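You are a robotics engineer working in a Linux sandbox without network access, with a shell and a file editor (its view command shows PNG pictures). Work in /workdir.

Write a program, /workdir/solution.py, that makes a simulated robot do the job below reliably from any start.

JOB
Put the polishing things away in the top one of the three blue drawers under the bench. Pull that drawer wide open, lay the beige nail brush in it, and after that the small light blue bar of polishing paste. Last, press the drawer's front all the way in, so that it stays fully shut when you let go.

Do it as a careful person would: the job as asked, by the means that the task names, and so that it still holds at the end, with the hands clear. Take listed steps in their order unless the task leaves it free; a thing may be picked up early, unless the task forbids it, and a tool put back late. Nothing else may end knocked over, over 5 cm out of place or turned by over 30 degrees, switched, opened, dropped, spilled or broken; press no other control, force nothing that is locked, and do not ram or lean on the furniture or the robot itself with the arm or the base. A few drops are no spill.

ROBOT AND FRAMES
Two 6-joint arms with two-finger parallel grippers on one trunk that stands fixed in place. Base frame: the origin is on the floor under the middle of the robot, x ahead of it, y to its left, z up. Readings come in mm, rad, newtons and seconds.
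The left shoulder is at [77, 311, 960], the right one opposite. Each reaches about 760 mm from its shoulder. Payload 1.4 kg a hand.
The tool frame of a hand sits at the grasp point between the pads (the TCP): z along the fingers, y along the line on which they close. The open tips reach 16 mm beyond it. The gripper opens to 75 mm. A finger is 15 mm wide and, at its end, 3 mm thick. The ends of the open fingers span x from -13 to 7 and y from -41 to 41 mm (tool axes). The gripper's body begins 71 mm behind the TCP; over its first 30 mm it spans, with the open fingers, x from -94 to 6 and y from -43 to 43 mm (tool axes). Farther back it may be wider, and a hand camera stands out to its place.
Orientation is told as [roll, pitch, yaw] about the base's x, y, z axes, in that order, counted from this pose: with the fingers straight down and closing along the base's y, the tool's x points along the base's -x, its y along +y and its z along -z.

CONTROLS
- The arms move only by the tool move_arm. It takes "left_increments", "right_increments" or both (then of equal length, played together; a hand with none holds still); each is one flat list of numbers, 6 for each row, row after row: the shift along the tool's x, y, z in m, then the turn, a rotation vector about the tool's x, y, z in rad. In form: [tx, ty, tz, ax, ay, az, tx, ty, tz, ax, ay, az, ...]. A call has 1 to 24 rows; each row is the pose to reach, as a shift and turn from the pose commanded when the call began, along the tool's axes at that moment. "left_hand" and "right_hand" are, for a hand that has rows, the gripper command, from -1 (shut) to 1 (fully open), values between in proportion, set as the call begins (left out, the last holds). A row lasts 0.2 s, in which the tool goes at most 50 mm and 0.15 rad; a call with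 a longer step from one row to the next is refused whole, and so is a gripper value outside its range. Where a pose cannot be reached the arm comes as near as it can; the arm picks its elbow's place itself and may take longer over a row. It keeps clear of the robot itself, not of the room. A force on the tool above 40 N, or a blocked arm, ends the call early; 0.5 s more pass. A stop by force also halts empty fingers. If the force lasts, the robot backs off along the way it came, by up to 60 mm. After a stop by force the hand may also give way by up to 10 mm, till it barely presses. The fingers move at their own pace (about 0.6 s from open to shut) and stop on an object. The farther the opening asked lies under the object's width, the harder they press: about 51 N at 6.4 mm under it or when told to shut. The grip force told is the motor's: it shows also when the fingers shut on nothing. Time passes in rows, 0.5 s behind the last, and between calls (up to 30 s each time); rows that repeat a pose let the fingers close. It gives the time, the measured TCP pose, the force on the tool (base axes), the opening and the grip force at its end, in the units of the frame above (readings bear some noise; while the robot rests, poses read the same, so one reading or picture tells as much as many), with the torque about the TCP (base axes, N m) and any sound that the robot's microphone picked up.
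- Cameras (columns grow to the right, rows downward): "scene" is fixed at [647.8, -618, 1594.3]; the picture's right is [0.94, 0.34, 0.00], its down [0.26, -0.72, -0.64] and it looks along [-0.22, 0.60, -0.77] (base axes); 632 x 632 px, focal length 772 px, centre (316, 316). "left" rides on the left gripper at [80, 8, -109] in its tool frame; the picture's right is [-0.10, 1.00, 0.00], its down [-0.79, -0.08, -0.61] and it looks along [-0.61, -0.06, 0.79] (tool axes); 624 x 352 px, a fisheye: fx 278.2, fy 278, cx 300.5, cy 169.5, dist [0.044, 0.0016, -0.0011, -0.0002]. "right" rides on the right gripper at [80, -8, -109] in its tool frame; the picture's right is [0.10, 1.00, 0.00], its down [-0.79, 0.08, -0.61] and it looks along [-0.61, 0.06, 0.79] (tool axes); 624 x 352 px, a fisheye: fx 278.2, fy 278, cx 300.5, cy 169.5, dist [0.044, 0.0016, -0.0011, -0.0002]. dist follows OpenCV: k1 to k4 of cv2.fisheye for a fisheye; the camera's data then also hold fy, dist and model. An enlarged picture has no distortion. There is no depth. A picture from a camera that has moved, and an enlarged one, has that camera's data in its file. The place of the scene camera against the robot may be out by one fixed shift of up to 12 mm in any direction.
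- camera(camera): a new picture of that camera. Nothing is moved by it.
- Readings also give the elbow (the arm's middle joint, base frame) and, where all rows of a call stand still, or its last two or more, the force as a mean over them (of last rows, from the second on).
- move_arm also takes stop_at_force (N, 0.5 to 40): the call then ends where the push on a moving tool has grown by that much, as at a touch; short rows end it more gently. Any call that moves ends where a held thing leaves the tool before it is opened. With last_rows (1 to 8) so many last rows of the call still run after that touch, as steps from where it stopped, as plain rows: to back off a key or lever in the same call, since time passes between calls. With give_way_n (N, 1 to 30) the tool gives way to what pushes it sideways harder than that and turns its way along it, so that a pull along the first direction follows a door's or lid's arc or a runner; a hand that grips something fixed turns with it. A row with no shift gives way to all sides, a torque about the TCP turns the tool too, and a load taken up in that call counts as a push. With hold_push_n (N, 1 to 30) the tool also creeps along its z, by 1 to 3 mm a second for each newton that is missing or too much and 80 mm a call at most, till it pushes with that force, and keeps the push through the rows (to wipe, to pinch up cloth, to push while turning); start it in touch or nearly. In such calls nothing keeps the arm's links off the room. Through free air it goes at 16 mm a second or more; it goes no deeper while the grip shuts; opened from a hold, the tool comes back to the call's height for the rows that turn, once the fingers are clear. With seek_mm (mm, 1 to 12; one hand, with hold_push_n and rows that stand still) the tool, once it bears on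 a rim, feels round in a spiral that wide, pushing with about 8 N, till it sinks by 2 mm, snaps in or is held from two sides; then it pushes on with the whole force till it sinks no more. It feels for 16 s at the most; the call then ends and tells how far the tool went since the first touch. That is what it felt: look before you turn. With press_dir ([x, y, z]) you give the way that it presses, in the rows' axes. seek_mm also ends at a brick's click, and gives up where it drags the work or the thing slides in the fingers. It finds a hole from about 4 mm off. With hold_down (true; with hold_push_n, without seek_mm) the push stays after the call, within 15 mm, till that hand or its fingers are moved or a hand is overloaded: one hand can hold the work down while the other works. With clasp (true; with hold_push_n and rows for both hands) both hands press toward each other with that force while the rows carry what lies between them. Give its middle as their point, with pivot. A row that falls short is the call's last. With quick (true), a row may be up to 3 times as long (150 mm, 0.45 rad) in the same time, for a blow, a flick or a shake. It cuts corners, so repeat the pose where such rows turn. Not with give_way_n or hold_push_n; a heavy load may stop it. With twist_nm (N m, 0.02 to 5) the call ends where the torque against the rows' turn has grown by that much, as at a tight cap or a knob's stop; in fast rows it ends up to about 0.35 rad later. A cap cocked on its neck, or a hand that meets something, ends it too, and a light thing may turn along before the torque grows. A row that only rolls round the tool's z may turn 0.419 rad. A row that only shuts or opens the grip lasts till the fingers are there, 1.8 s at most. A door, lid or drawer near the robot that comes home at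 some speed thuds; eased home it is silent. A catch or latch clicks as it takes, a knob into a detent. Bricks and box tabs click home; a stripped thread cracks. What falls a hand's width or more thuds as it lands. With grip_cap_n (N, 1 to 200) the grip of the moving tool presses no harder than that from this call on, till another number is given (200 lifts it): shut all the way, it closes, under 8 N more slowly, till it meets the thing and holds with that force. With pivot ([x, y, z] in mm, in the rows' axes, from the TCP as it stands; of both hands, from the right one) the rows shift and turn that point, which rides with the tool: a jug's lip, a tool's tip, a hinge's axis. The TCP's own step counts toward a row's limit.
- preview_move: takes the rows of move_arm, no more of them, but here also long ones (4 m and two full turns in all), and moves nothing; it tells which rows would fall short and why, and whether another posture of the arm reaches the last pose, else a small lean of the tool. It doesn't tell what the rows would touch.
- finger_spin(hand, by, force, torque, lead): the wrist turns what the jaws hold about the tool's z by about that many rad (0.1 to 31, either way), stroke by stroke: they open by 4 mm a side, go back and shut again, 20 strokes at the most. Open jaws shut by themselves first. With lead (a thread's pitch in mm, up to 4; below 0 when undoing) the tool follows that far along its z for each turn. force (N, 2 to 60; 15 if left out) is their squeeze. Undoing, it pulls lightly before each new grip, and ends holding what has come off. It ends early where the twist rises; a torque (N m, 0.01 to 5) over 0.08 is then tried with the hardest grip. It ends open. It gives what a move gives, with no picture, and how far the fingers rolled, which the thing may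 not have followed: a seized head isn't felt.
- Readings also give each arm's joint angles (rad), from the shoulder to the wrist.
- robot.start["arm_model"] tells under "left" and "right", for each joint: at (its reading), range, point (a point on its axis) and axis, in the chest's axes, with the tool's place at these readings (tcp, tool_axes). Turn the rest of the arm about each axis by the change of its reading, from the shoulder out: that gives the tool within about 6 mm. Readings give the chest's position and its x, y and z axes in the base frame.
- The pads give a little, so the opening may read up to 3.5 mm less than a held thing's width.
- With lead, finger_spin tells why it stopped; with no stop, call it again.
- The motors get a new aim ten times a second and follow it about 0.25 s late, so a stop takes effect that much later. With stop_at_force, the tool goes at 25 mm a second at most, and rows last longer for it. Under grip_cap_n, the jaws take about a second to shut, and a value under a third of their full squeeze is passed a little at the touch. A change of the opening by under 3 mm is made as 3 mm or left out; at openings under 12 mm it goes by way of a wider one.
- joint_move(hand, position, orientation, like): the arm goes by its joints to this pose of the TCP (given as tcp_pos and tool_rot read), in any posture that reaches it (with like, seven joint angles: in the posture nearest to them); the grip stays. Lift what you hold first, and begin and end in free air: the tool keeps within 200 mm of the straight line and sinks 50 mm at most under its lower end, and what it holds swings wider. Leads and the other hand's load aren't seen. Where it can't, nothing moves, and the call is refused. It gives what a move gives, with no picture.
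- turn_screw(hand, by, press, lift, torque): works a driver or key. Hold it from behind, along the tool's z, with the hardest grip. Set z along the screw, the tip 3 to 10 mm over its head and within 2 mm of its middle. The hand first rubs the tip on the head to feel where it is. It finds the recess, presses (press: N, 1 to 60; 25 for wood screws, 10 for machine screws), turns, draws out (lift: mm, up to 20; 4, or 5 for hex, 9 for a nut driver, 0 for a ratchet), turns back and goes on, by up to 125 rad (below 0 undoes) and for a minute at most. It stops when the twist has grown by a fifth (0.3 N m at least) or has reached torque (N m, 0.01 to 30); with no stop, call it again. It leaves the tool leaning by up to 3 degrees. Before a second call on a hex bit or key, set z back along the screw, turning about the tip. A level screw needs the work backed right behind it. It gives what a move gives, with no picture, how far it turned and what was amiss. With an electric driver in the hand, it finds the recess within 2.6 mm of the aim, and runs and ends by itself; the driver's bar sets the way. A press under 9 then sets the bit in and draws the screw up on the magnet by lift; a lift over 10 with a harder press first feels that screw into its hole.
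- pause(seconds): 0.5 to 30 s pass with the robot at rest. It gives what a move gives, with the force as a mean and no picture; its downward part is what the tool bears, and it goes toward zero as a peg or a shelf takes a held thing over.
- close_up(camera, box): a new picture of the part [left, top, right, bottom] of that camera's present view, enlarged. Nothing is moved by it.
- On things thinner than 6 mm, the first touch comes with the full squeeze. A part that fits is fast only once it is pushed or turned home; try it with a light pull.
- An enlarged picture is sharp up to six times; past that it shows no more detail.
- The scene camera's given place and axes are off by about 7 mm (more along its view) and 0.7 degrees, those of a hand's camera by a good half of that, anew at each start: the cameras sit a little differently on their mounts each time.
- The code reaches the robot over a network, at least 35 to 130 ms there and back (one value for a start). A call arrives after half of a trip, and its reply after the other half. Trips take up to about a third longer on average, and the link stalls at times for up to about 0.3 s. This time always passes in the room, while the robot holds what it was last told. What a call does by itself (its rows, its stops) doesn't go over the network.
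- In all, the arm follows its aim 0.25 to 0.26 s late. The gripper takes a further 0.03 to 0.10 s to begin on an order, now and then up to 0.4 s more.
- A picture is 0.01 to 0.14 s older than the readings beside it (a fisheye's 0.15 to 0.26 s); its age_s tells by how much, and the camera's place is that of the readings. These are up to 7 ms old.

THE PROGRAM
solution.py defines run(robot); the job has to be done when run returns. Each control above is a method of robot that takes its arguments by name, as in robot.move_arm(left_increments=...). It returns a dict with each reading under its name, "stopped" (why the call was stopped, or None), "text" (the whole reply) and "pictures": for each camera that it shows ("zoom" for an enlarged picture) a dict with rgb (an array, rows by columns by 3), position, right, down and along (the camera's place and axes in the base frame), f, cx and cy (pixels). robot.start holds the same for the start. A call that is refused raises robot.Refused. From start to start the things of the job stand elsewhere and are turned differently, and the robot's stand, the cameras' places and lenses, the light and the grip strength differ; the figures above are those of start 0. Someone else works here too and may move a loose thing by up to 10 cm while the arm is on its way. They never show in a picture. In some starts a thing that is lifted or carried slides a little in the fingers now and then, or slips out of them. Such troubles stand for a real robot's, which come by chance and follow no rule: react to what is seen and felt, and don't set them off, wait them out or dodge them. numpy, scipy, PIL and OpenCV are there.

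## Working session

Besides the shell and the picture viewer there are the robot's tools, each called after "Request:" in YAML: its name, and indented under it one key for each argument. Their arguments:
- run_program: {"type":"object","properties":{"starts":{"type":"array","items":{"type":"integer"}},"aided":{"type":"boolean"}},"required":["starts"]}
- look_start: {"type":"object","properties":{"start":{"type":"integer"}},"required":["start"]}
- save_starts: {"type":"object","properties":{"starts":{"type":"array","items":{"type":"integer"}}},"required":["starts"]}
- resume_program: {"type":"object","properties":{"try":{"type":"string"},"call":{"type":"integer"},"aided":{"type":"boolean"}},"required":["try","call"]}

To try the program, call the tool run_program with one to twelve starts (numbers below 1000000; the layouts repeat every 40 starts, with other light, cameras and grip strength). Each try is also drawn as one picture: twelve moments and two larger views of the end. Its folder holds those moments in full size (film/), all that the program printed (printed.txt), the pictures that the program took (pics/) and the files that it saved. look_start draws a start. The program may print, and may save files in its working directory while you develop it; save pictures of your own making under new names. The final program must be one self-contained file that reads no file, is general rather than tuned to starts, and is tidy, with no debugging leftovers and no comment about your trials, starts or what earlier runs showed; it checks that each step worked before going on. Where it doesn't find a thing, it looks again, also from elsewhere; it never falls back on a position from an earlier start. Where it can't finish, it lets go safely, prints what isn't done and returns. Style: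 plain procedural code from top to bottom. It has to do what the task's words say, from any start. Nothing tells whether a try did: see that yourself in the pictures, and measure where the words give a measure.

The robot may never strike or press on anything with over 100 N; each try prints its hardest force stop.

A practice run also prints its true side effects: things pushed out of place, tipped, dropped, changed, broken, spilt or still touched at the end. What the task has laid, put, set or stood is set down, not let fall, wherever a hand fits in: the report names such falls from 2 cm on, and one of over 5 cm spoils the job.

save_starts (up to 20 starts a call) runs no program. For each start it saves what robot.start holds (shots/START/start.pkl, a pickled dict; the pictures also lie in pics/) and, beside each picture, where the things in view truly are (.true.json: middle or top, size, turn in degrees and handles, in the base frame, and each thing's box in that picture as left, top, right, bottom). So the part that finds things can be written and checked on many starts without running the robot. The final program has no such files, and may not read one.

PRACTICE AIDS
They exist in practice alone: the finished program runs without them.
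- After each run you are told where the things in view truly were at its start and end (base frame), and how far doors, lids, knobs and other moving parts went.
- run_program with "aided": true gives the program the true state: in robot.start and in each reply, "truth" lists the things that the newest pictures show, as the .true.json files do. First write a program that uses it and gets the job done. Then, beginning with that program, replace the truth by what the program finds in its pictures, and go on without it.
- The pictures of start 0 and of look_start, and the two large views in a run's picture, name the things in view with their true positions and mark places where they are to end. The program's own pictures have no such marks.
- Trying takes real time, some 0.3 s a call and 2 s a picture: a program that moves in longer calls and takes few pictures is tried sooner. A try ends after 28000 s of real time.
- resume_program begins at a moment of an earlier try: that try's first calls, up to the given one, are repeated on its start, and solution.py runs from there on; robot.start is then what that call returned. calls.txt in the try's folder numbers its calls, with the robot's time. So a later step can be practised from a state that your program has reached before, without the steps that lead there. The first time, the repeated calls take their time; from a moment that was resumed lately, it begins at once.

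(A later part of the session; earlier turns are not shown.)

```bash
cd /workdir; cat dev/parts/b_kin.py dev/parts/c_clear.py dev/parts/d_motion.py
```

```text
# -------------------------------------------------------------- kinematics

def arm_points(hand, q):
    """The tool's pose and the arm's joints for joint angles q (or for many of them)."""
    swing, shoulder, elbow, pitch, yaw, roll = np.moveaxis(np.asarray(q), -1, 0)[..., None]
    out = level(swing[..., 0])

    def ahead(angle):
        return out * np.sin(angle) + UP * np.cos(angle)

    total = shoulder + elbow + pitch
    at_shoulder = ARM_ROOT[hand] + SHOULDER * out
    at_elbow = at_shoulder + UPPER_ARM * ahead(shoulder)
    at_pitch = at_elbow + FOREARM * ahead(shoulder + elbow - FOREARM_BEND)
    at_wrist = at_pitch + WRIST_LINK * ahead(total)
    inward = ahead(total + np.pi / 2)
    z = ahead(total) * np.cos(yaw) + np.cross(UP, out) * np.sin(yaw)
    x = inward * np.cos(roll) + np.cross(z, inward) * np.sin(roll)
    pose = at_wrist + TOOL_LENGTH * z + TOOL_OFFSET * x, np.stack([x, np.cross(z, x), z], -1)
    forearm_start = at_pitch - 245.0 * ahead(shoulder + elbow)
    return pose, (at_shoulder, at_elbow, forearm_start, at_pitch, at_wrist, at_wrist - 62.0 * inward)


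def joint_angles(hand, pose, offsets=0.0):
    """Joint angles for a pose (or many), and the reach to spare, which is negative where it can't be taken."""
    x, z = pose[1][..., 0], pose[1][..., 2]
    wrist = pose[0] - TOOL_LENGTH * z - TOOL_OFFSET * x - ARM_ROOT[hand]
    swing = np.arctan2(wrist[..., 1], wrist[..., 0])
    out = level(swing)
    total = (np.arctan2((z * out).sum(-1), z[..., 2]) + 0.5) % (2 * np.pi) - 0.5
    far = np.hypot(wrist[..., 0], wrist[..., 1]) - SHOULDER - WRIST_LINK * np.sin(total)
    high = wrist[..., 2] - WRIST_LINK * np.cos(total)
    span = np.hypot(far, high)
    bend = np.arccos(np.clip((span ** 2 - UPPER_ARM ** 2 - FOREARM ** 2) / (2 * UPPER_ARM * FOREARM), -1, 1))
    shoulder = np.arctan2(far, high) - np.arctan2(FOREARM * np.sin(bend), UPPER_ARM + FOREARM * np.cos(bend))
    elbow = bend + FOREARM_BEND
    yaw = np.arcsin(np.clip((z * np.cross(UP, out)).sum(-1), -1, 1))
    inward = out * np.cos(total)[..., None] - UP * np.sin(total)[..., None]
    roll = np.arctan2((np.cross(inward, x) * z).sum(-1), (inward * x).sum(-1))
    q = np.stack([swing, shoulder, elbow, total - shoulder - elbow, yaw, roll], -1) - offsets
    in_range = 150 * np.minimum(q - JOINT_LOW, JOINT_HIGH - q).min(-1)
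    return q, np.minimum(UPPER_ARM + FOREARM - span, in_range)


# An arm's error has 15 parts: the offsets of its three wrist joints, a shift and a turn of the whole arm
# about the cabinet, and a shift and a turn of its camera. The scene camera's error has the last six only.
ARM_ERROR = np.array([0.035, 0.025, 0.05, 16, 16, 6, 0.007, 0.007, 0.015, 1.5, 1.5, 1.5, 0.005, 0.005, 0.005])
SCENE_ERROR = np.array([10, 10, 10, 0.01, 0.01, 0.01])


def pose_at(job, hand, q, error=None):
    """Where the hand truly is when its motors read these joint angles."""
    error = job["error"][hand] if error is None else error
    place, axes = arm_points(hand, q + np.r_[0, 0, 0, error[:3]])[0]
    cabinet, tilt = from_bench(job, FRONT_TOP * UP), turn(error[6:9])
    return cabinet + (place - cabinet) @ tilt.T + error[3:6], tilt @ axes


def as_true(job, hand, pose, error=None):
    """Where the hand truly is when its motors read this pose."""
    return pose_at(job, hand, joint_angles(hand, pose)[0], error)


def motor_angles(job, hand, pose):
    """The joint angles that the motors read at a true pose (or many), and the reach to spare."""
    error = job["error"][hand]
    cabinet, tilt = from_bench(job, FRONT_TOP * UP), turn(error[6:9])
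    return joint_angles(hand, (cabinet + (pose[0] - error[3:6] - cabinet) @ tilt, tilt.T @ pose[1]),
                        np.r_[0, 0, 0, error[:3]])


def as_read(job, hand, pose):
    """The pose that the motors read at a true pose (or many)."""
    return arm_points(hand, motor_angles(job, hand, pose)[0])[0]


def read_pose(job, hand):
    reading = job["reading"]
    return (np.array(reading[hand + "_tcp_pos"], float),
            Rotation.from_euler("xyz", reading[hand + "_tool_rot"]).as_matrix() @ FINGERS_DOWN)


def true_pose(job, hand):
    return as_true(job, hand, read_pose(job, hand))


def opening_of(job, hand):
    return job["reading"][hand + "_gripper_width"]

# --------------------------------------------------------------- clearance

def robot_balls(hand, pose, q, opening):
    """Balls that cover the hand and the arm: centres and radii. The first four are the fingertips."""
    w = opening / 2
    fingers = [(-3, w + 2, 10, 6), (-6, w + 3, -4, 9), (-9, w + 7, -22, 12), (-28, w + 3, -14, 8),
               (-7, w + 11, -46, 14), (-48, w + 6, -38, 13), (-85, w + 4, -50, 11)]
    balls = [(x, s * y, z, r) for x, y, z, r in fingers for s in (-1, 1)]
    balls += [(x, y, -82, 16) for x in (-9, -44, -79) for y in (-29, 29)]
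    balls += [(-44, 0, -120, 32), (-44, 0, -160, 33), (87, 8 * SIDE[hand], -118, 18)]
    balls += [(x, 5 * SIDE[hand], -118, 9) for x in (10, 35, 60)]
    balls = np.array(balls, float)
    centres = pose[0][..., None, :] + balls[:, :3] @ np.swapaxes(pose[1], -1, -2)
    shoulder, elbow, forearm, pitch, wrist, motor = arm_points(hand, q)[1]
    links = [motor, pitch, (pitch + wrist) / 2, elbow, (shoulder + elbow) / 2]
    links += [forearm + t * (pitch - forearm) for t in (0.1, 0.4, 0.7)]
    return (np.concatenate([centres, np.stack(links, -2)], -2),
            np.r_[balls[:, 3], 40, 42, 40, 45, 34, 36, 36, 36])


def furniture_boxes(out):
    """The furniture as boxes in the bench frame, with the top drawer so far out."""
    boxes = [((BENCH_EDGE, BENCH_END, BENCH_UNDERSIDE), (700, 1200, BENCH_TOP)),
             ((FRONT_FACE, BENCH_END, 0), (700, 1200, FRONT_SEAM)),
             ((FRONT_FACE, BENCH_END, FRONT_TOP), (700, 1200, BENCH_UNDERSIDE)),
             ((FRONT_FACE - out, -FRONT_HALF, FRONT_SEAM), (FRONT_BACK - out, FRONT_HALF, FRONT_TOP)),
             ((-HANDLE_RADIUS, -66, 0), (FRONT_FACE, 66, HANDLE_HEIGHTS[1] + HANDLE_RADIUS)),
             ((BENCH_CLEAR, BENCH_END, BENCH_TOP), (700, 1200, BENCH_TOP + 35)),
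             ((320, BENCH_END, BENCH_TOP), (700, 1200, 1300))]
    if out > 20:
        front, back = FRONT_BACK - out, DRAWER_BACK - out
        boxes += [((front, -DRAWER_HALF - 8, FRONT_SEAM), (back, DRAWER_HALF + 8, DRAWER_FLOOR)),
                  ((front, -DRAWER_HALF - 8, FRONT_SEAM), (back, -DRAWER_HALF, DRAWER_RIM)),
                  ((front, DRAWER_HALF, FRONT_SEAM), (back, DRAWER_HALF + 8, DRAWER_RIM))]
    return boxes


def gaps_to_boxes(points, radii, boxes):
    """For each ball, its gap to the nearest box; negative inside one."""
    gaps, parts = 1e4, np.ascontiguousarray(np.moveaxis(points, -1, 0))
    for corners in boxes:
        outside = np.array([np.maximum(low - part, part - high) for part, low, high in zip(parts, *corners)])
        gaps = np.minimum(gaps, np.sqrt((np.maximum(outside, 0) ** 2).sum(0)) + np.minimum(outside.max(0), 0))
    return gaps - radii


def own_boxes(hand):
    """The robot's table and column and the other arm in its resting place, in the base frame."""
    near, far = sorted(-SIDE[hand] * np.array([250.0, 650.0]))
    return [((-200, -440, 800), (165, 440, 860)), ((-80, -80, 0), (80, 80, 800)), ((-100, near, 860), (330, far, 1400))]


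def gaps_to_thing(points, radii, name, place):
    """For each ball, its gap to a thing that lies at this place (x, y, z, yaw)."""
    length, width, height = SIZE[name]
    box = (-length / 2, -width / 2, 0), (length / 2, width / 2, height)
    return gaps_to_boxes((points - place[:3]) @ about("z", place[3]), radii, [box])


def gaps_to_loose(job, points, radii, but=None):
    """For each ball, its gap to what lies on the bench and in the open drawer."""
    on_bench = to_bench(job, points)
    cells = (on_bench[..., :2] + [job["out"], 0] - DRAWER_SPOTS[0, 0, :2]) / 5
    room = 5 * distance_transform_edt(~job["taken"]) if job["taken"].any() else np.full(job["taken"].shape, 200.0)
    aside = map_coordinates(room, np.moveaxis(cells, -1, 0), order=1, mode="nearest")
    gaps = np.hypot(aside, np.maximum(on_bench[..., 2] - DRAWER_FLOOR - CONTENTS_HEIGHT, 0)) - radii
    for name, place in job["things"].items():
        if name != but:
            gaps = np.minimum(gaps, gaps_to_thing(points, radii, name, place))
    return gaps


def clearance(job, hand, pose, opening, out=None, skip=0, but=None):
    """The least gap that the arm would leave at a pose (or many); far below zero where it can't be taken.

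    The first skip balls are meant to touch the furniture, and the thing named by but is meant to be touched.
    """
    q, spare = motor_angles(job, hand, pose)
    centres, radii = robot_balls(hand, pose, q, opening)
    gaps = np.minimum(gaps_to_boxes(centres, radii, own_boxes(hand)), gaps_to_loose(job, centres, radii, but))
    furniture = furniture_boxes(job["out"] if out is None else out)
    gaps = np.minimum(gaps.min(-1), gaps_to_boxes(to_bench(job, centres[..., skip:, :]), radii[skip:], furniture).min(-1))
    return np.where(spare > 0, gaps, spare - 100)

# ------------------------------------------------------------------ motion

def play(job, hand, path, step=36.0, opening=None, **options):
    """Command the hand along closely spaced poses, as its motors read them. Tells why it stopped early, if it did."""
    places, axes = path
    lengths = np.maximum(np.linalg.norm(np.diff(places, axis=0), axis=1),
                         300 * np.linalg.norm(turn_between(axes[:-1], axes[1:]), axis=1))
    travelled = np.r_[0, np.cumsum(lengths + 1e-6)]
    marks = np.linspace(0, travelled[-1], int(travelled[-1] / step) + 2)[1:]
    i = np.clip(np.searchsorted(travelled, marks) - 1, 0, len(lengths) - 1)
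    t = ((marks - travelled[i]) / (travelled[i + 1] - travelled[i]))[:, None]
    places = places[i] + t * (places[i + 1] - places[i])
    axes = turn(t * turn_between(axes[i], axes[i + 1])) @ axes[i]
    if opening is not None:
        options[hand + "_hand"] = float(np.clip(2 * opening / FULL_OPENING - 1, -1, 1))
    for rows in np.array_split(np.arange(len(marks)), (len(marks) + 23) // 24):
        origin, frame = job["command"][hand]
        increments = np.hstack([(places[rows] - origin) @ frame / 1000, turn_between(frame, axes[rows]) @ frame])
        job["reading"] = job["robot"].move_arm(**{hand + "_increments": increments.ravel().tolist()}, **options)
        if job["reading"]["stopped"]:
            job["command"][hand] = read_pose(job, hand)
            return job["reading"]["stopped"]
        job["command"][hand] = places[rows[-1]], axes[rows[-1]]
    return None


def command(job, hand, pose, **options):
    """Move the hand's command straight to a pose."""
    return play(job, hand, straight(job["command"][hand], pose), **options)


def nudge(job, hand, shift=np.zeros(3), **options):
    """Shift the hand's command; with no shift, only the fingers move."""
    place, axes = job["command"][hand]
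    return command(job, hand, (place + shift, axes), **options)


def follow(job, hand, path, **options):
    """Take the hand through free air along true poses that begin where it is."""
    places, axes = as_read(job, hand, path)
    start, frame = job["command"][hand]
    fading = np.linspace(1, 0, len(places))[:, None]
    return play(job, hand, (places + fading * (start - places[0]), turn(fading * turn_between(axes[0], frame)) @ axes),
                **options)


def settle(job, hand, pose, tolerance=3.0):
    """Make up for the joints' friction, until the hand rests close to a true pose."""
    target = as_read(job, hand, pose)
    for _ in range(4):
        place, axes = read_pose(job, hand)
        if np.linalg.norm(target[0] - place) < tolerance:
            break
        shift = np.clip(0.8 * (target[0] - place), -12, 12)
        spin = np.clip(0.5 * turn_between(axes, target[1]), -0.03, 0.03)
        command(job, hand, (job["command"][hand][0] + shift, turn(spin) @ job["command"][hand][1]))


def fall_height(job, points):
    """How far a thing would fall from these points; toward the edges of what would catch it, that counts as more."""
    points = to_bench(job, points)
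    flat = points * [1, 1, 0]
    bench = ((BENCH_EDGE + 25, BENCH_END, -1), (700, 1200, 1))
    drawer = ((FRONT_BACK - job["out"] + 60, 55 - DRAWER_HALF, -1), (700, DRAWER_HALF - 55, 1))
    under = np.where(points[..., 0] > BENCH_EDGE, BENCH_TOP, DRAWER_FLOOR)
    return points[..., 2] - under + 20 * np.maximum(gaps_to_boxes(flat, 0, [bench, drawer]), 0)


def find_way(job, hand, goal, opening, load=None):
    """Poses from where the hand is to a goal that keep clear of everything, or None.

    A load is balls in the tool frame, as centres and a radius. It is carried low, over the bench or the drawer.
    """
    first, last = (motor_angles(job, hand, pose)[0] for pose in (true_pose(job, hand), goal))
    t = np.linspace(0, 1, 50)[:, None]
    waves = np.sin(np.pi * t * np.arange(1, 5)) / np.arange(1, 5)

    def judge(bends):
        q = first + t * (last - first) + waves @ bends
        q[..., 2] = np.maximum(q[..., 2], min(first[2], last[2], 0.6))
        path = pose_at(job, hand, q)
        gaps = clearance(job, hand, path, opening)
        steps = np.linalg.norm(np.diff(path[0], axis=1, prepend=path[0][:, :1]), axis=-1)
        cost = steps.sum(1) + 150 * np.linalg.norm(np.diff(q, axis=1), axis=-1).sum(1)
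        if load is not None:
            centres = path[0][..., None, :] + load[0] @ np.swapaxes(path[1], -1, -2)
            to_furniture = gaps_to_boxes(to_bench(job, centres), load[1], furniture_boxes(job["out"]))
            gaps = np.minimum(gaps, np.minimum(to_furniture, gaps_to_loose(job, centres, load[1])).min(-1))
            cost += (steps * fall_height(job, centres.mean(-2))).sum(1) / 150
        gone = np.cumsum(steps, 1)
        needed = np.minimum(np.minimum(gaps[:, :1] + 0.15 * gone, gaps[:, -1:] + 0.15 * (gone[:, -1:] - gone)), 30)
        lack = np.maximum(needed - gaps, 0)
        return cost + 40 * lack.max(1) + 60 * lack.mean(1), lack.max(1), path

    chance = np.random.default_rng(0)
    for boldness in (0.2, 0.5, 0.9):
        best, spread = np.zeros((1, 4, 6)), boldness
        for _ in range(14):
            cost, lack, path = judge(best[:1])
            if lack[0] < 1 and load is None:
                break
            bends = np.vstack([best, best.mean(0) + spread * chance.normal(size=(50, 4, 6))])
            best = bends[np.argsort(judge(bends)[0])[:8]]
            spread = 0.4 * spread + 0.6 * best.std(0)
        if lack[0] < 10:
            return path[0][0], path[1][0]
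    return None


def travel(job, hand, goal, opening=None):
    """Bring the empty hand to a true pose. Tells whether it got there."""
    for _ in range(2):
        path = find_way(job, hand, goal, max(opening_of(job, hand), opening or 0))
        if path is None:
            DEBUG("NO WAY", hand, to_bench(job, true_pose(job, hand)[0]), to_bench(job, goal[0]))
            return False
        if not follow(job, hand, path, opening=opening):
            return True
    return False


def relax(job, hand):
    """Command the pose that the hand has, so that it presses on nothing."""
    command(job, hand, read_pose(job, hand))


def backed_off(pose, distance):
    """The pose so far back along the fingers."""
    return pose[0] - distance * pose[1][..., 2], pose[1]


def rest(job, hand):
    """Put the hand out of the way, on its own side."""
    goal = ARM_ROOT[hand] + [140, 170 * SIDE[hand], 50], tool_axes(0.9 * SIDE[hand], 0.0)
    if np.linalg.norm(true_pose(job, hand)[0] - goal[0]) > 30 and not travel(job, hand, goal):
        raise Trouble("the %s hand has no clear way back" % hand)


def rest_both(job):
    for hand in HANDS:
        rest(job, hand)
```

```bash
cd /workdir; cat dev/parts/g_drawer.py; cat dev/logwrap.py dev/fumble.py dev/show.sh; cat dev/t24.py dev/t25.py
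```

```text
# ------------------------------------------------------------ getting ready

def make_room(job, hand):
    """Put the other hand out of this one's way."""
    rest(job, HANDS[1 - HANDS.index(hand)])


def viewpoint(job, hand, target, distance, yaw, lean):
    """A pose from which the hand's camera sees the target, as like the wish as there is room for, or None."""
    farther, aside, leans = grid([0.85, 1.0, 1.2, 1.5, 1.9, 2.4], np.arange(-1.6, 1.61, 0.16), np.arange(0.0, 1.11, 0.1))
    axes = tool_axes(yaw + aside, leans)
    ray = axes @ unit([-0.33, 0, 1])
    poses = target - distance * farther[:, None] * ray - axes @ job["mount"][hand][0], axes
    gaps = clearance(job, hand, poses, FULL_OPENING)
    cost = aside ** 2 + 3 * (leans - lean) ** 2 + 2 * np.log(farther) ** 2 + 0.05 * np.maximum(35 - gaps, 0)
    best = np.argmin(cost + 100 * (gaps < 18) + 100 * (motor_angles(job, hand, poses)[1] < 8))
    return (poses[0][best], axes[best]) if gaps[best] >= 18 else None


def aim_at(job, hand, target, distance, yaw, lean):
    """Take the hand's camera to where it sees the target. Tells whether it got there."""
    pose = viewpoint(job, hand, target, distance, yaw, lean)
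    if pose is None:
        return False
    make_room(job, hand)
    return travel(job, hand, pose, FULL_OPENING)


def find_bench(job):
    """Find the bench in the scene camera's picture."""
    for _ in range(3):
        view = take_view(job, "scene")
        job["bench"] = guess_bench(view)
        if job["bench"] is not None:
            camera, spread = given_camera(view), np.diag([25, 25, 7, 0.006, 0.006, 0.015])
            shift = spread @ line_up(job, view, camera, spread, 0.0, 0.5)[0][:6]
            back = turn(-shift[5] * UP)
            job["bench"] = camera[0] + back @ (job["bench"][0] - camera[0] - shift[:3] * [1, 1, 0]), back @ job["bench"][1]
            return locate(job, view)
    raise Trouble("the blue drawers were not found")


def learn_arm(job, hand):
    """Look at the drawers from several sides, to learn where the hand truly is. Tells whether they were seen."""
    located = 0
    for aside, lean in ((-0.6, 0.7), (0.6, 0.7), (0.0, 0.35), (0.0, 0.8), (-0.3, 0.5), (0.3, 0.5)):
        if located < 3 and aim_at(job, hand, from_bench(job, HANDLE_HEIGHTS[0] * UP), 290, bench_yaw(job) + aside, lean):
            located += look(job, hand)["located"]
    return located > 0


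# --------------------------------------------------------------- the drawer

def slide_poses(job, way, outs):
    """The hand's poses at the drawer's front for these travels of the drawer.

    A way is: where along the front, how high, how far out, the side that the gripper's body lies on,
    its swivel, and its tilt below level with the drawer shut, half out and out.
    """
    aside, height, depth, side, swivel, shut, half, wide = (np.asarray(part, float)[..., None] for part in way)
    t = np.clip(outs / DRAWER_TRAVEL, 0, 1)
    tilt = shut + (half - shut) * np.minimum(2 * t, 1) + (wide - half) * np.maximum(2 * t - 1, 0)
    axes = job["bench"][1] @ about("y", tilt) @ about("z", swivel) @ about("x", side * np.pi / 2) @ about("y", np.pi / 2)
    return from_bench(job, np.stack(np.broadcast_arrays(depth - outs, aside, height), -1)), axes


def slide_pose(job, way, out):
    places, axes = slide_poses(job, way, np.array([out]))
    return places[0], axes[0]


def plan_slide(job, asides, height, depth, opening):
    """The hand and the way that have most room to move the drawer over its whole travel."""
    ways = np.array(grid(asides, [height], [depth], [-1, 1], np.radians([-30, -15, 0, 15, 30]), np.radians([20, 30, 40]),
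                         np.radians([20, 35, 50, 65, 80]), np.radians([35, 50, 65, 80, 92, 104])))
    ways = ways[:, (ways[5] <= ways[6] + 0.1) & (ways[6] <= ways[7])]
    outs = np.linspace(0, DRAWER_TRAVEL + 10, 7)
    places, axes = slide_poses(job, ways, outs)
    best = -np.inf, None, None
    for hand in HANDS:
        gaps = [clearance(job, hand, (places[:, k], axes[:, k]), opening, out, skip=14) for k, out in enumerate(outs)]
        gaps += [clearance(job, hand, backed_off((places[:, k], axes[:, k]), 70), opening, outs[k], skip=14) for k in (0, -1)]
        gaps, spare = np.min(gaps, 0), motor_angles(job, hand, (places, axes))[1].min(1)
        score = (np.minimum(gaps, 28) + 0.5 * np.minimum(spare, 25) - 1000 * (gaps <= 0)
                 - 8 * np.abs(ways[4]) - 5 * (ways[7] - ways[5]) - 8 * np.abs(ways[5] - 0.55))
        k = np.argmax(score)
        DEBUG("slide", hand, ways[:4, k], np.degrees(ways[4:, k]), "gap", gaps[k].round(), "spare", spare[k].round())
        if gaps[k] > 0 and score[k] > best[0]:
            best = score[k], hand, ways[:, k]
    if best[1] is None:
        raise Trouble("the top drawer is out of reach")
    return best[1:]


def drawer_seen(job, eye):
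    """Take a picture and note how far out it shows the top drawer. Tells whether it did show that."""
    view = take_view(job, eye)
    camera = true_camera(job, view, job["error"][eye])
    outs = np.arange(0, DRAWER_TRAVEL + 1, 8.0)
    marks = [furniture_marks(to_bench(job, camera[0]), out) for out in outs]
    votes = [(find_marks(job, view, camera, m, 6)[0] & m[4]).sum() for m in marks]
    guess = outs[np.argmax(votes * np.where(np.abs(outs - job["out"]) < 25, 1, 0.6))]
    DEBUG("votes", guess, votes)
    if locate(dict(job, out=guess), view, 12.0)["out"] is None:
        return False
    job["out"] = float(np.clip(view["out"], 0, DRAWER_TRAVEL))
    return True


def measure_drawer(job, hand):
    """See how far out the top drawer is: from where the hand is, or else from elsewhere."""
    if job["out"] > 30 and drawer_seen(job, hand):
        return True
    for aside, lean in ((0.0, 0.3), (-0.6, 0.5), (0.6, 0.5), (0.0, 0.7)):
        front = from_bench(job, [-job["out"], 0, HANDLE_HEIGHTS[0]])
        if aim_at(job, hand, front, 300, bench_yaw(job) + aside, lean) and drawer_seen(job, hand):
            return True
    rest_both(job)
    return drawer_seen(job, "scene")


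def bear_on(job, hand, direction, goal, force):
    """Ease the hand on along a direction until it is level with the goal, or meets this force."""
    for _ in range(16):
        there = (goal[0] - true_pose(job, hand)[0]) @ direction < 0
        DEBUG("bear", to_bench(job, true_pose(job, hand)[0]), job["reading"][hand + "_wrist_force"] @ job["bench"][1], OUT(job))
        if there or np.linalg.norm(job["reading"][hand + "_wrist_force"]) > force or nudge(job, hand, 4 * direction, step=2):
            return


def pull_handle(job, hand, way):
    """Take the top handle, pull it out as far as it goes and let go of it."""
    outward = -job["bench"][1][:, 0]
    grasp = slide_pose(job, way, job["out"])
    follow(job, hand, straight(true_pose(job, hand), backed_off(grasp, 30)), step=15, opening=36)
    settle(job, hand, backed_off(grasp, 30))
    nudge(job, hand, grasp[0] - true_pose(job, hand)[0], step=10)
    settle(job, hand, grasp)
    nudge(job, hand, opening=0, grip_cap_n=200)
    DEBUG("grip", opening_of(job, hand), to_bench(job, true_pose(job, hand)[0]))
    if 6 < opening_of(job, hand) < 14:
        if not follow(job, hand, slide_poses(job, way, np.linspace(job["out"], DRAWER_TRAVEL + 10, 60)), step=12):
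            bear_on(job, hand, outward, slide_pose(job, way, DRAWER_TRAVEL - 4), 33)
        job["out"] = float(np.clip(-to_bench(job, true_pose(job, hand)[0])[0], 0, DRAWER_TRAVEL))
    relax(job, hand)
    nudge(job, hand, opening=28)
    nudge(job, hand, -70 * true_pose(job, hand)[1][:, 2], step=15)


def open_drawer(job):
    """Pull the top drawer wide open."""
    hand, way = plan_slide(job, [0.0], HANDLE_HEIGHTS[0], 0.0, 20)
    make_room(job, hand)
    for _ in range(5):
        if travel(job, hand, backed_off(slide_pose(job, way, job["out"]), 70), FULL_OPENING):
            look(job, hand)
            pull_handle(job, hand, way)
        if measure_drawer(job, hand) and job["out"] > DRAWER_TRAVEL - 20:
            return
    raise Trouble("the top drawer did not come wide open")


def shut_drawer(job):
    """Press the top drawer's front all the way in, with the fingertips."""
    job["things"].clear()
    job["taken"][:] = False
    hand, way = plan_slide(job, [-115.0, 115.0], 645.0, FRONT_FACE - 13, 0)
    make_room(job, hand)
    inward = job["bench"][1][:, 0]
    for press in (20, 28, 36, 36):
        start, slow = job["out"] + 25, min(job["out"] + 24, 50)
        if not travel(job, hand, backed_off(slide_pose(job, way, start), 70), 0):
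            continue
        stopped = (follow(job, hand, straight(true_pose(job, hand), slide_pose(job, way, start)), step=20)
                   or follow(job, hand, slide_poses(job, way, np.linspace(start, slow, 60)), step=12)
                   or follow(job, hand, slide_poses(job, way, np.linspace(slow, 10, 10)), step=3))
        if not stopped:
            bear_on(job, hand, inward, slide_pose(job, way, 10.0), 33)
            bear_on(job, hand, inward, slide_pose(job, way, -25.0), press)
            DEBUG("pressed", to_bench(job, true_pose(job, hand)[0]), job["reading"][hand + "_wrist_force"] @ job["bench"][1], OUT(job))
        job["out"] = float(np.clip(way[2] - to_bench(job, true_pose(job, hand)[0])[0], 0, DRAWER_TRAVEL))
        relax(job, hand)
        nudge(job, hand, -70 * true_pose(job, hand)[1][:, 2], step=15)
        if measure_drawer(job, hand) and job["out"] < 2.5:
            return
    raise Trouble("the top drawer was not seen to stay fully shut")

import pickle as _pickle, time as _time, copy as _copy
_W=[None]
def DEBUG(*a): print('%3d'%(len(_W[0].log)-1),*a)
_NAME={BRUSH:'nail brush',PASTE:'polishing paste bar'}
def _truth(job): return {t['name']:t for t in job['reading'].get('truth',[])}
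def OUT(job): return _truth(job).get('top drawer',{}).get('now','')
def TRUTH(job,hand,name):
    t=_truth(job).get(_NAME[name])
    if not t: return ''
    d=[u for u in job['robot'].start['truth'] if u['name']=='top drawer'][0];n=unit(-np.array(d['axis']));B=np.stack([n,np.cross(UP,n),UP],1);o=np.array(d['handles'][0])*[1,1,0]
    c=(np.array(t['centre'])-o)@B
    return 'true %s rel %s yaw-tool %.0f tilt %s z %s'%(c,(from_bench(job,c)-true_pose(job,hand)[0])@about('z',yaw_of(true_pose(job,hand))),(t['yaw']-np.degrees(yaw_of(true_pose(job,hand)))+90)%180-90,t['tilt'],t['foot_top_z'])
class _Logged:
    def __init__(s,robot):
        s._r=robot;s.start=robot.start;s.Refused=robot.Refused;s.log=[dict(robot.start,call='start',args={})];s.notes=[]
    def __getattr__(s,n):
        f=getattr(s._r,n)
        def g(**kw):
            r=f(**kw);d=dict(r,call=n,args=kw);s.log.append(d)
            if r.get('stopped'): print('!! [call %d %s stopped: %s]'%(len(s.log)-1,n,r['stopped']))
            for k in r:
                if ('sound' in k or 'heard' in k) and (r[k]!='thud' or r['left_gripper_width']>5 and r['right_gripper_width']>5): print('!! [call %d %s: %s]'%(len(s.log)-1,k,r[k]))
            return r
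        return g
    def note(s,**kw): s.notes.append(dict(kw,at=len(s.log)-1))
_run=run
_locate=locate
def locate(job,view,out_spread=0.5):
    job['robot'].note(kind='locate',job=_copy.deepcopy({k:v for k,v in job.items() if k not in('robot','reading','mount votes')}),eye=view['eye'],out_spread=out_spread)
    return _locate(job,view,out_spread)
def run(robot):
    import io,contextlib,traceback
    w=_W[0]=_Logged(robot);np.set_printoptions(precision=1,suppress=True,linewidth=200,legacy='1.25')
    buf=io.StringIO()
    try:
        with contextlib.redirect_stdout(buf): _run(w)
    except Exception: buf.write('!! '+traceback.format_exc()[-900:].replace('\n','\n!! '))
    finally:
        _pickle.dump((w.log,w.notes),open('log.pkl','wb'));open('debug.txt','w').write(buf.getvalue())
        print('\n'.join(l[:220] for l in buf.getvalue().splitlines() if '!!' in l[:7] or not l[:3].strip().isdigit())[-1800:],'calls',len(w.log))
def DESC(job,name,pl):
    if 'hand' not in pl: return 'NONE'
    at='at %s %.0f'%(to_bench(job,job['things'][name][:3]).round(),np.degrees(job['things'][name][3]-bench_yaw(job)))
    if 'push' in pl: return f"PUSH {pl['hand']} cost {pl['cost']:.1f} {pl['dbg'][0]} {at}"
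    g=pl['pose'];sk=(np.degrees(yaw_of(g)-job['things'][name][3])+90)%180-90
    return f"{pl['hand']} cost {pl['cost']:.1f} lean {np.degrees(lean_of(g)):.0f} skew {sk:.0f} along {pl['along']:.0f} slack {pl['slack']:.0f} {at}"

# practice only: drop each thing once, part way along its carry, rolled by some angle
_lay=lay_in_drawer;_dropped=set()
def lay_in_drawer(job,name,plan,places):
    if name in _dropped or not places: return _lay(job,name,plan,places)
    _dropped.add(name);hand=plan['hand']
    rng=np.random.default_rng(int(abs(job['robot'].start['left_tcp_pos'][0])*10+abs(job['robot'].start['right_tcp_pos'][1])*1000)+len(_dropped))
    job['things'].pop(name)
    inside=rng.random()<.5;roll=rng.choice([-1.3,-.9,0,.9,1.3])
    if inside:
        touch=places[0][0];path=find_way(job,hand,withdrawn(touch,40),SIZE[name][1]);path and follow(job,hand,path,step=22)
    best=None
    for r in (roll,-roll,roll*.6,0):
        for up in (10,30,60,90,120):
            P=true_pose(job,hand);G=(P[0]+up*UP,turn(r*level(yaw_of(P)))@P[1])
            if best is None and clearance(job,hand,straight(P,G),FULL_OPENING).min()>3: best=G,r,up
    if best: go_straight(job,hand,best[0],22)
    nudge(job,hand,opening=FULL_OPENING);nudge(job,hand);nudge(job,hand)
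    DEBUG('!! fumble',inside,best and best[1:],TRUTH(job,hand,name))
    return False
#!/bin/bash
# show.sh RUN pattern starts...
r=$1;p=$2;shift;shift
for s in "$@"; do echo "== $s"; grep -E "$p" /workdir/runs/${r}_start$s/debug.txt | cut -c1-175; done
exec(open('/workdir/dev/env.py').read())
# cache located views with a tumbled thing in sight
out=[]
for run in ['012_start50']+['013_start%d'%i for i in range(52,60)]:
    n=0
    for k,job,v,osp in replay(run):
        T=v['truth'].get(NAME[BRUSH])
        if T is None or T['tilt']<20 or job['out']<200 or BRUSH in job['laid']: continue
        locate(job,v,osp);th=dict({t['name']:t for t in v['log'][0]['truth']});th[NAME[BRUSH]]=T
        o,B=vis.bench(th);c=from_bench(job,(np.array(T['centre'])-o)@B);px=project(v,v['camera'],c)
        if sample(v['hidden'],px[None],1)[0] or np.linalg.norm(c-v['camera'][0])>450 and v['eye']!='scene': continue
        n+=1
        if n>16: break
        v.pop('log');job.pop('reading');out.append((run,k,job,v,th))
pickle.dump(out,open('dev/tumbled.pkl','wb'));print(len(out))
exec(open('/workdir/dev/env.py').read())
for a in sys.argv[1:]: exec(a)
last=[None];R=[];ims=[]
def DEBUG(*a):
    if a[0]=='tumbled?': last[0]=a[1]
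for run,k,job,v,th in pickle.load(open('dev/tumbled.pkl','rb')):
    T=th[NAME[BRUSH]];floor=BENCH_TOP if T['centre'][2]>700 else DRAWER_FLOOR
    last[0]=None;sc,p=find_thing(job,v,BRUSH,floor)
    e=thing_error(job,th,BRUSH,p) if p is not None else np.full(4,999.)
    R.append((v['eye']=='scene',sc,np.hypot(*e[:2]),abs(e[3])))
    if 'LIST' in globals() and (sc<0.65 or np.hypot(*e[:2])>10 and v['eye']!='scene'):
        print(run[4:],k,v['eye'],'tilt',T['tilt'],floor,last[0],e)
        if p is not None and len(ims)<18:
            lie=int(np.argmax(last[0]));im=v['rgb'].copy();c=draw_thing(im,v,BRUSH,p,lie);L=np.repeat((255*appearances(v,BRUSH,floor)[1][2]).astype(np.uint8)[...,None],3,2)
            r=45 if v['eye']=='scene' else 90
            cut=lambda a:cv2.resize(cv2.getRectSubPix(a,(2*r,2*r),(float(c[0]),float(c[1]))),(180,180))
            ims.append(np.hstack([cut(im),cut(L)]))
R=np.array(R);H=R[R[:,0]==0];S=R[R[:,0]==1]
print(sys.argv[1:],'hand',len(H),'score',np.percentile(H[:,1],[10,25,50,75])*100,'err',np.percentile(H[:,2],[50,75,90]),'yaw',np.percentile(H[:,3],[50,75,90]),'scene',len(S),np.percentile(S[:,1],[10,25,50,75])*100)
if ims:
    while len(ims)%3: ims.append(0*ims[0])
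    cv2.imwrite('pics/m1.png',np.vstack([np.hstack(ims[i:i+3]) for i in range(0,len(ims),3)])[...,::-1])
```

```bash
cd /workdir; cat dev/parts/e_vision.py
```

```text
# ---------------------------------------------------------------- pictures

def given_camera(picture):
    """The camera's place and axes (right, down, along) as the picture gives them."""
    u, _, v = np.linalg.svd(np.stack([picture["right"], picture["down"], picture["along"]], 1))
    return np.asarray(picture["position"], float), u @ v


def shifted(camera, shift):
    return camera[0] + shift[:3], turn(shift[3:6]) @ camera[1]


def true_camera(job, view, error):
    """Where the camera truly was for a view, if this is its error."""
    if view["eye"] == "scene":
        return shifted(given_camera(view), error)
    place, axes = as_true(job, view["eye"], view["tool"], error)
    mount = shifted(job["mount"][view["eye"]], error[9:] + np.r_[job["mount shift"][view["eye"]], 0, 0, 0])
    return place + axes @ mount[0], axes @ mount[1]


def project(view, camera, points):
    """The pixels that show these points."""
    c = (np.asarray(points, float) - camera[0]) @ camera[1]
    if view.get("model") == "fisheye":
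        off_axis = np.hypot(c[..., 0], c[..., 1]) + 1e-9
        angle = np.arctan2(off_axis, c[..., 2])
        scale = angle * np.polyval([*view["dist"][::-1], 1.0], angle ** 2) / off_axis
    else:
        scale = 1 / np.maximum(c[..., 2], 1.0)
    return [view["cx"], view["cy"]] + np.array([view["f"], view.get("fy", view["f"])]) * scale[..., None] * c[..., :2]


def cast(view, camera, pixels, height):
    """Where the rays of these pixels meet a level plane; rays that miss it end far away."""
    flat = (np.asarray(pixels, float) - [view["cx"], view["cy"]]) / [view["f"], view.get("fy", view["f"])]
    depth = np.ones_like(flat[..., :1])
    if view.get("model") == "fisheye":
        angle = bent = np.linalg.norm(flat, axis=-1, keepdims=True)
        for _ in range(6):
            angle = bent / np.polyval([*view["dist"][::-1], 1.0], angle ** 2)
        flat, depth = unit(flat) * np.sin(angle), np.cos(angle)
    rays = np.concatenate([flat, depth], -1) @ camera[1].T
    return camera[0] + rays * abs(height - camera[0][2]) / np.maximum(-rays[..., 2:], 1e-3)


def sample(image, pixels, outside=np.nan):
    return map_coordinates(image, [pixels[..., 1] - 0.5, pixels[..., 0] - 0.5], order=1, cval=outside)


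def colour_cast(colours, grey_pixels):
    """The camera's tint, read off pixels that are known to be grey."""
    seen = np.stack([sample(colours[..., k], grey_pixels) for k in range(3)], -1)
    seen = seen[np.isfinite(seen).all(1)]
    seen = seen - seen.mean(1, keepdims=True)
    seen = seen[np.abs(seen).max(1) < 0.25]
    return np.median(seen, 0) if len(seen) else np.zeros(3, np.float32)


def finger_points(points, opening):
    """Points given for a shut finger, on both fingers at this opening, in the tool frame."""
    points = np.asarray(points, float) + [0, opening / 2, 0]
    return np.stack([points, points * [1, -1, 1]])


def learn_mount(job, view, opening):
    """Find how a hand's camera sits on its mount, from the fingers' outlines in all its pictures so far."""
    hand = view["eye"]
    place, axes = job["mount"][hand]
    starts = np.array([(7, 1.5, 12), (7, 5.5, -15), (-9, 0, 16), (-32, 0, -14)])
    ends = np.array([(7, 5.5, -15), (7, 22, -53), (-32, 0, -14), (-51, 0, -42)])
    outline = finger_points(starts + np.linspace(0.1, 0.9, 5)[:, None, None] * (ends - starts), opening)
    ahead = finger_points(starts + np.linspace(0.11, 0.91, 5)[:, None, None] * (ends - starts), opening)
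    along = unit(project(view, (place, axes), ahead) - project(view, (place, axes), outline)).reshape(-1, 2)
    shifts = np.stack(grid(np.arange(-8, 8.1, 0.5), np.arange(-8, 8.1, 0.8), np.arange(-14, 14.1, 1.4)), 1) @ axes.T
    pixels = project(view, (place + shifts[:, None], axes), outline.reshape(-1, 3))
    across = 1.2 * along[:, ::-1] * [1, -1]
    edges = sum(np.abs(sample(view[kind], pixels + across, 0) - sample(view[kind], pixels - across, 0))
                for kind in ("light", "blue"))
    job["mount votes"][hand] += np.tanh(edges / 0.3).sum(1)
    job["mount shift"][hand] = shifts[np.argmax(job["mount votes"][hand] - 0.03 * (shifts ** 2).sum(1))]


def hidden_by_gripper(job, view, opening):
    """The pixels of a hand's camera that show its own gripper or lie outside its lens."""
    place, axes = job["mount"][view["eye"]]
    hidden = np.zeros(view["light"].shape, np.uint8)
    tips = finger_points([(7, 0, 14), (-9, 0, 16), (7, 2, 14), (7, 6, -15), (-32, 0, -14)], opening)
    roots = finger_points([(7, 6, -15), (-32, 0, -14), (7, 23, -53), (7, 23, -65), (-62, 0, -60), (7, 0, -65)], opening)
    body = np.stack(grid([7, -94], [-58, 0, 58], [-63, -100]), 1)
    for part in (*tips, *roots, body):
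        outline = project(view, (place + job["mount shift"][view["eye"]], axes), part)
        cv2.fillConvexPoly(hidden, cv2.convexHull(outline.astype(np.int32)), 1)
    hidden = cv2.dilate(hidden, np.ones((9, 9), np.uint8))
    row, column = np.indices(hidden.shape)
    hidden[np.hypot(column - view["cx"], row - view["cy"]) > 1.11 * view["f"]] = 1
    return hidden


def make_view(job, eye, picture):
    """A picture with its log brightness ("light"), its blueness ("blue") and the pixels that are of no use.

    Blueness is about 0.3 on the drawer fronts, 0 on grey things and -1 on the bench's orange edge.
    """
    view = dict(picture, eye=eye)
    camera = given_camera(view)
    colours = np.log(cv2.GaussianBlur(view["rgb"].astype(np.float32), (0, 0), 0.7) + 4)
    if eye == "scene" and job["bench"] is not None:
        top = np.stack(grid(np.arange(20, 240, 10), np.arange(-200, 400, 10), [BENCH_TOP]), 1)
        grey = project(view, camera, from_bench(job, top))
    elif eye == "scene":
        body = np.stack(grid(np.linspace(-60, -28, 5), np.linspace(-15, 15, 5), np.linspace(-170, -80, 10)), 1)
        grey = project(view, camera, np.vstack([p + body @ a.T for p, a in (read_pose(job, h) for h in HANDS)]))
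    else:
        axes = camera[1] @ job["mount"][eye][1].T
        view["tool"] = camera[0] - axes @ job["mount"][eye][0], axes
        fingers = finger_points(np.stack(grid([7], [3, 6, 9], np.linspace(-55, -35, 8)), 1), opening_of(job, eye))
        grey = project(view, job["mount"][eye], fingers.reshape(-1, 3))
    red, green, blue = np.moveaxis(colours - colour_cast(colours, grey), -1, 0)
    view.update(light=(red + green + blue) / 3, blue=(green + blue) / 2 - red, green=green - (red + blue) / 2,
                hidden=np.zeros(red.shape, np.uint8))
    if eye != "scene":
        if opening_of(job, eye) > 60 or eye not in job["mount shift"]:
            learn_mount(job, view, opening_of(job, eye))
        view["hidden"] = hidden_by_gripper(job, view, opening_of(job, eye))
    return view


def behind_boxes(eye, points, boxes, share=0.97):
    """Which points are hidden from the eye by one of the boxes (low corner, high corner)."""
    crossings = (np.asarray(boxes, float) - eye) / (points - eye + 1e-9)[..., None, None, :]
    enters, leaves = crossings.min(-2).max(-1), crossings.max(-2).min(-1)
    return ((enters < leaves) & (enters > 0) & (enters < share)).any(-1)


# ---------------------------------------------------- seeing the furniture

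STRIP, FRONT_LEVEL, FRONT_SIDE, BAR, BAR_END = range(5)


def box_outline(eye, low, high, spacing):
    """Points on a box's outline as seen from the eye: place, direction of the edge and a way into the box."""
    corners, marks = np.array([low, high], float), []
    for along, a, b in ((1, 0, 2), (2, 0, 1)):
        for i, j in ((0, 0), (0, 1), (1, 0), (1, 1)):
            if ((eye[a] > corners[i, a]) == i) != ((eye[b] > corners[j, b]) == j):
                inward = np.eye(3)[a] * (1 - 2 * i) + np.eye(3)[b] * (1 - 2 * j)
                for t in np.arange(low[along] + spacing / 2, high[along], spacing):
                    place = np.zeros(3)
                    place[[along, a, b]] = t, corners[i, a], corners[j, b]
                    marks.append((place, np.eye(3)[along], inward))
    return marks


def furniture_marks(eye, out):
    """The furniture's edges that can be seen from the eye when the top drawer is so far out.

    Gives, for each mark, its place, its edge's direction, a way to the coloured side, its kind
    and whether it moves with the top drawer.
    """
    x, y, z = np.eye(3)
    strip = (BENCH_EDGE, BENCH_END, BENCH_UNDERSIDE), (BENCH_EDGE + 2, 750, BENCH_TOP - 1)
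    marks = [(*m, STRIP, False) for m in box_outline(eye, *strip, 18) if m[1][1]]
    for top in (True, False):
        low = (FRONT_FACE - out * top, -FRONT_HALF, FRONT_SEAM if top else FRONT_FOOT)
        high = (FRONT_BACK - out if top and out > 20 else low[0] + 6, FRONT_HALF, FRONT_TOP if top else FRONT_SEAM)
        marks += [(*m, FRONT_LEVEL if m[1][1] else FRONT_SIDE, top) for m in box_outline(eye, low, high, 14)
                  if m[0][2] != FRONT_SEAM or (top and out > 150)]
    for height in HANDLE_HEIGHTS:
        top = height == HANDLE_HEIGHTS[0]
        middle = height * z - out * top * x
        marks += [(middle + t * y, y, z, BAR, top) for t in np.linspace(-48, 48, 14)]
        marks += [(middle + s * HANDLE_HALF * y + t * z, z, s * y, BAR_END, top) for s in (-1, 1) for t in (-1, 0, 1)]
    marks = [np.array(column) for column in zip(*marks)]
    solids = [((BENCH_EDGE + 4, BENCH_END, BENCH_UNDERSIDE + 3), (700, 1000, BENCH_TOP - 3)),
              ((FRONT_FACE - out + 4, -DRAWER_HALF, FRONT_SEAM + 3), (400, DRAWER_HALF, DRAWER_RIM))]
    seen = ~behind_boxes(eye, marks[0], solids)
    return [column[seen] for column in marks]


def find_marks(job, view, camera, marks, reach):
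    """Search across each mark for its edge.

    Gives which were found, where, the directions of the searches, and which marks were in view.
    """
    place, along, inward, kind = marks[:4]
    pixel = project(view, camera, from_bench(job, place))
    tangent = unit(project(view, camera, from_bench(job, place + along)) - pixel)
    inside = unit(project(view, camera, from_bench(job, place + inward)) - pixel)
    across = tangent[:, ::-1] * [1, -1]
    across *= np.sign((across * inside).sum(1, keepdims=True))
    across[kind == BAR_END] = inside[kind == BAR_END]
    steps = np.arange(-reach, reach + 0.1, 0.5)

    def profile(offset, image=view["blue"], outside=np.nan):
        return sample(image, pixel[:, None] + across[:, None] * (steps + offset)[..., None], outside)

    within, beyond = (profile(0.5) + profile(1.5)) / 2, (profile(-0.5) + profile(-1.5)) / 2
    radius = HANDLE_RADIUS * view["f"] / np.linalg.norm(from_bench(job, place) - camera[0], axis=1, keepdims=True)
    core = np.maximum(radius - 1, 0)
    grey_bar = np.minimum(profile(radius + 1) - profile(core), profile(-radius - 1) - profile(-core)) / 0.16
    score = np.select([kind[:, None] == STRIP, kind[:, None] == BAR],
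                      [(beyond - within) / 0.7 * (within < -0.4), grey_bar * (profile(0) > -0.25)],
                      (within - beyond) / 0.22 * (within > 0.12) * (beyond > -0.4))
    free = profile(0, view["hidden"], 1) == 0
    score = np.nan_to_num(score) * free
    best = np.argmax(np.minimum(score, 1.0) * (1 - 0.3 * np.abs(steps) / reach) + 0.2 * score, 1)
    found = (score[np.arange(len(best)), best] > 0.4) & (np.abs(steps[best]) < reach)
    return found, pixel + across * steps[best][:, None], across, free[:, len(steps) // 2]


def line_up(job, view, camera, spread, out, out_spread):
    """Fit the camera and the top drawer's travel so that the furniture's edges lie on those of the view.

    The fit has seven parts: spread turns the first six into the camera's shift, out_spread the last into travel.
    Gives the fit, its covariance, and the marks in view: their kinds, whether they move and whether they agree.
    """
    def pixels(x, places, moving):
        places = places - np.outer(moving, [out_spread * x[6], 0, 0])
        return project(view, shifted(camera, spread @ x[:6]), from_bench(job, places))

    x = np.zeros(7)
    handle = np.array([[-out, 0, HANDLE_HEIGHTS[0]]])
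    doubt = np.linalg.norm([pixels(step, handle, [1]) - pixels(x, handle, [1]) for step in np.eye(7)])
    every = (STRIP, FRONT_LEVEL, FRONT_SIDE, BAR, BAR_END)
    for share, kinds in ((1.6, every[:3]), (1.0, every[:3]), (0.6, every[:4]), (1.0, (STRIP, FRONT_LEVEL, BAR, BAR_END)),
                         (0.3, every), (0.0, every)):
        reach = round(np.clip(share * doubt, 4, 45))
        moved = shifted(camera, spread @ x[:6])
        marks = furniture_marks(to_bench(job, moved[0]), out + out_spread * x[6])
        found, pixel, across, in_view = find_marks(job, view, moved, marks, reach)
        places, kind, moving = marks[0] + np.outer(marks[4], [out_spread * x[6], 0, 0]), marks[3], marks[4]
        used = found & np.isin(kind, kinds)
        x, covariance = solve(lambda v: ((pixels(v, places, moving) - pixel) * across).sum(1)[used], x, max(reach / 5, 0.8))
    agrees = found & (np.abs(((pixels(x, places, moving) - pixel) * across).sum(1)) < 1.5)
    return x, covariance, kind[in_view], moving[in_view], agrees[in_view]


def locate(job, view, out_spread=0.5):
    """Find the view's true camera by the furniture, and learn the errors of its arm from that.

    Notes in the view whether that worked ("located") and how far out the top drawer was seen ("out", or None).
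    """
    eye = view["eye"]
    error, doubt = job["error"][eye], job["doubt"][eye]
    camera = true_camera(job, view, error)
    others = [true_camera(job, view, error + 1e-5 * step) for step in np.eye(len(error))]
    slope = np.array([np.r_[place - camera[0], turn_between(camera[1], axes)] for place, axes in others]).T / 1e-5
    spread = np.linalg.cholesky(slope @ doubt @ slope.T + np.diag([1.7, 1.7, 1.7, 0.006, 0.006, 0.006]) ** 2)
    x, covariance, kind, moving, agrees = line_up(job, view, camera, spread, job["out"], out_spread)
    view.update(camera=camera, out=None, located=agrees.sum() >= max(30, 0.4 * len(agrees)) and x @ x < 45)
    front = moving & (kind < BAR)
    DEBUG("locate", eye, view["located"], np.array([x @ x, agrees.sum(), len(agrees), agrees[front].sum(), front.sum(), job["out"] + out_spread * x[6], out_spread * covariance[6, 6] ** .5]))
    if view["located"]:
        gain = doubt @ slope.T @ np.linalg.inv(spread).T
        job["error"][eye] = error + gain @ x[:6]
        job["doubt"][eye] = doubt - gain @ (np.eye(6) - covariance[:6, :6]) @ gain.T
        view["camera"] = shifted(camera, spread @ x[:6])
        front = moving & (kind < BAR)
        sharp = out_spread * np.sqrt(covariance[6, 6]) < 1.5 + job["out"] / 50
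        if sharp and agrees[moving].sum() >= 12 and agrees[front].sum() >= 0.4 * front.sum():
            view["out"] = job["out"] + out_spread * x[6]
    return view


def take_view(job, eye):
    return make_view(job, eye, job["robot"].camera(camera=eye)["pictures"][eye])


def look(job, eye):
    """Take a picture and locate it. Where the drawer is open, its travel is less sure."""
    return locate(job, take_view(job, eye), 0.5 + job["out"] / 100)


def guess_bench(view):
    """The bench frame, roughly: a long thin orange edge with a blue cabinet under it."""
    camera = given_camera(view)
    orange = (view["blue"] < -0.55).astype(np.uint8)
    orange -= cv2.morphologyEx(orange, cv2.MORPH_OPEN, np.ones((31, 31), np.uint8))
    front = ((view["blue"] > 0.15) & (view["blue"] < 0.6)).astype(np.float32)
    points = cast(view, camera, np.argwhere(orange)[:, ::-1] + 0.5, (BENCH_TOP + BENCH_UNDERSIDE) / 2)
    points = points[np.hypot(points[:, 0], points[:, 1]) < 1300]
    yaws, bins = np.radians(np.arange(-100, 100, 0.5)), np.arange(200, 1000, 5.0)
    votes = np.array([np.histogram(points @ level(yaw), bins)[0] for yaw in yaws], np.float32)
    votes = cv2.GaussianBlur(votes, (0, 0), 1.5)
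    side, height = grid(np.arange(-FRONT_HALF - 100, FRONT_HALF + 100, 12.0), np.arange(120.0, FRONT_TOP, 25.0))
    face = np.stack([0 * side + FRONT_FACE, side, height], 1)
    edge = np.array([(BENCH_EDGE, y, BENCH_TOP - 15) for y in np.arange(BENCH_END - 100, BENCH_END + 100, 4.0)])
    slab = [((BENCH_EDGE, BENCH_END, BENCH_UNDERSIDE), (700, 1000, BENCH_TOP))]
    near_orange = cv2.dilate(orange, np.ones((5, 5), np.uint8)).astype(np.float32)
    best, most = (0.0, None), votes.max() + 1e-9
    for _ in range(5):
        i, j = np.unravel_index(votes.argmax(), votes.shape)
        axes = turn(yaws[i] * UP)
        for aside in np.arange(-900, 900, 8.0):
            origin = axes @ [bins[j] + 2.5 - BENCH_EDGE, aside, 0]
            seen = ~behind_boxes((camera[0] - origin) @ axes, face, slab)
            on_face = sample(front, project(view, camera, origin + face @ axes.T), 0) * seen
            on_edge = sample(near_orange, project(view, camera, origin + edge @ axes.T), 0)
            score = on_face @ np.where(np.abs(side) < FRONT_HALF, 1, -1) + 2 * on_edge @ np.sign(edge[:, 1] - BENCH_END)
            if score * votes[i, j] / most > best[0]:
                best = score * votes[i, j] / most, (origin, axes)
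        votes[max(i - 12, 0):i + 13, max(j - 12, 0):j + 13] = 0
    return best[1] if best[0] > 20 else None


def new_job(robot):
    """All that the program knows and learns."""
    job = {"robot": robot, "reading": robot.start, "command": {}, "bench": None,
           "out": 0.0, "things": {}, "laid": [], "doubted": np.zeros(3), "taken": np.zeros(DRAWER_SPOTS.shape[:2], bool),
           "mount": {}, "mount shift": {}, "mount votes": {hand: 0.0 for hand in HANDS},
           "error": {"scene": 0 * SCENE_ERROR}, "doubt": {"scene": np.diag(SCENE_ERROR ** 2)}}
    for hand in HANDS:
        place, axes = job["command"][hand] = read_pose(job, hand)
        camera = given_camera(robot.start["pictures"][hand])
        job["mount"][hand] = (camera[0] - place) @ axes, axes.T @ camera[1]
        job["error"][hand], job["doubt"][hand] = 0 * ARM_ERROR, np.diag(ARM_ERROR ** 2)
        make_view(job, hand, robot.start["pictures"][hand])
    return job
```

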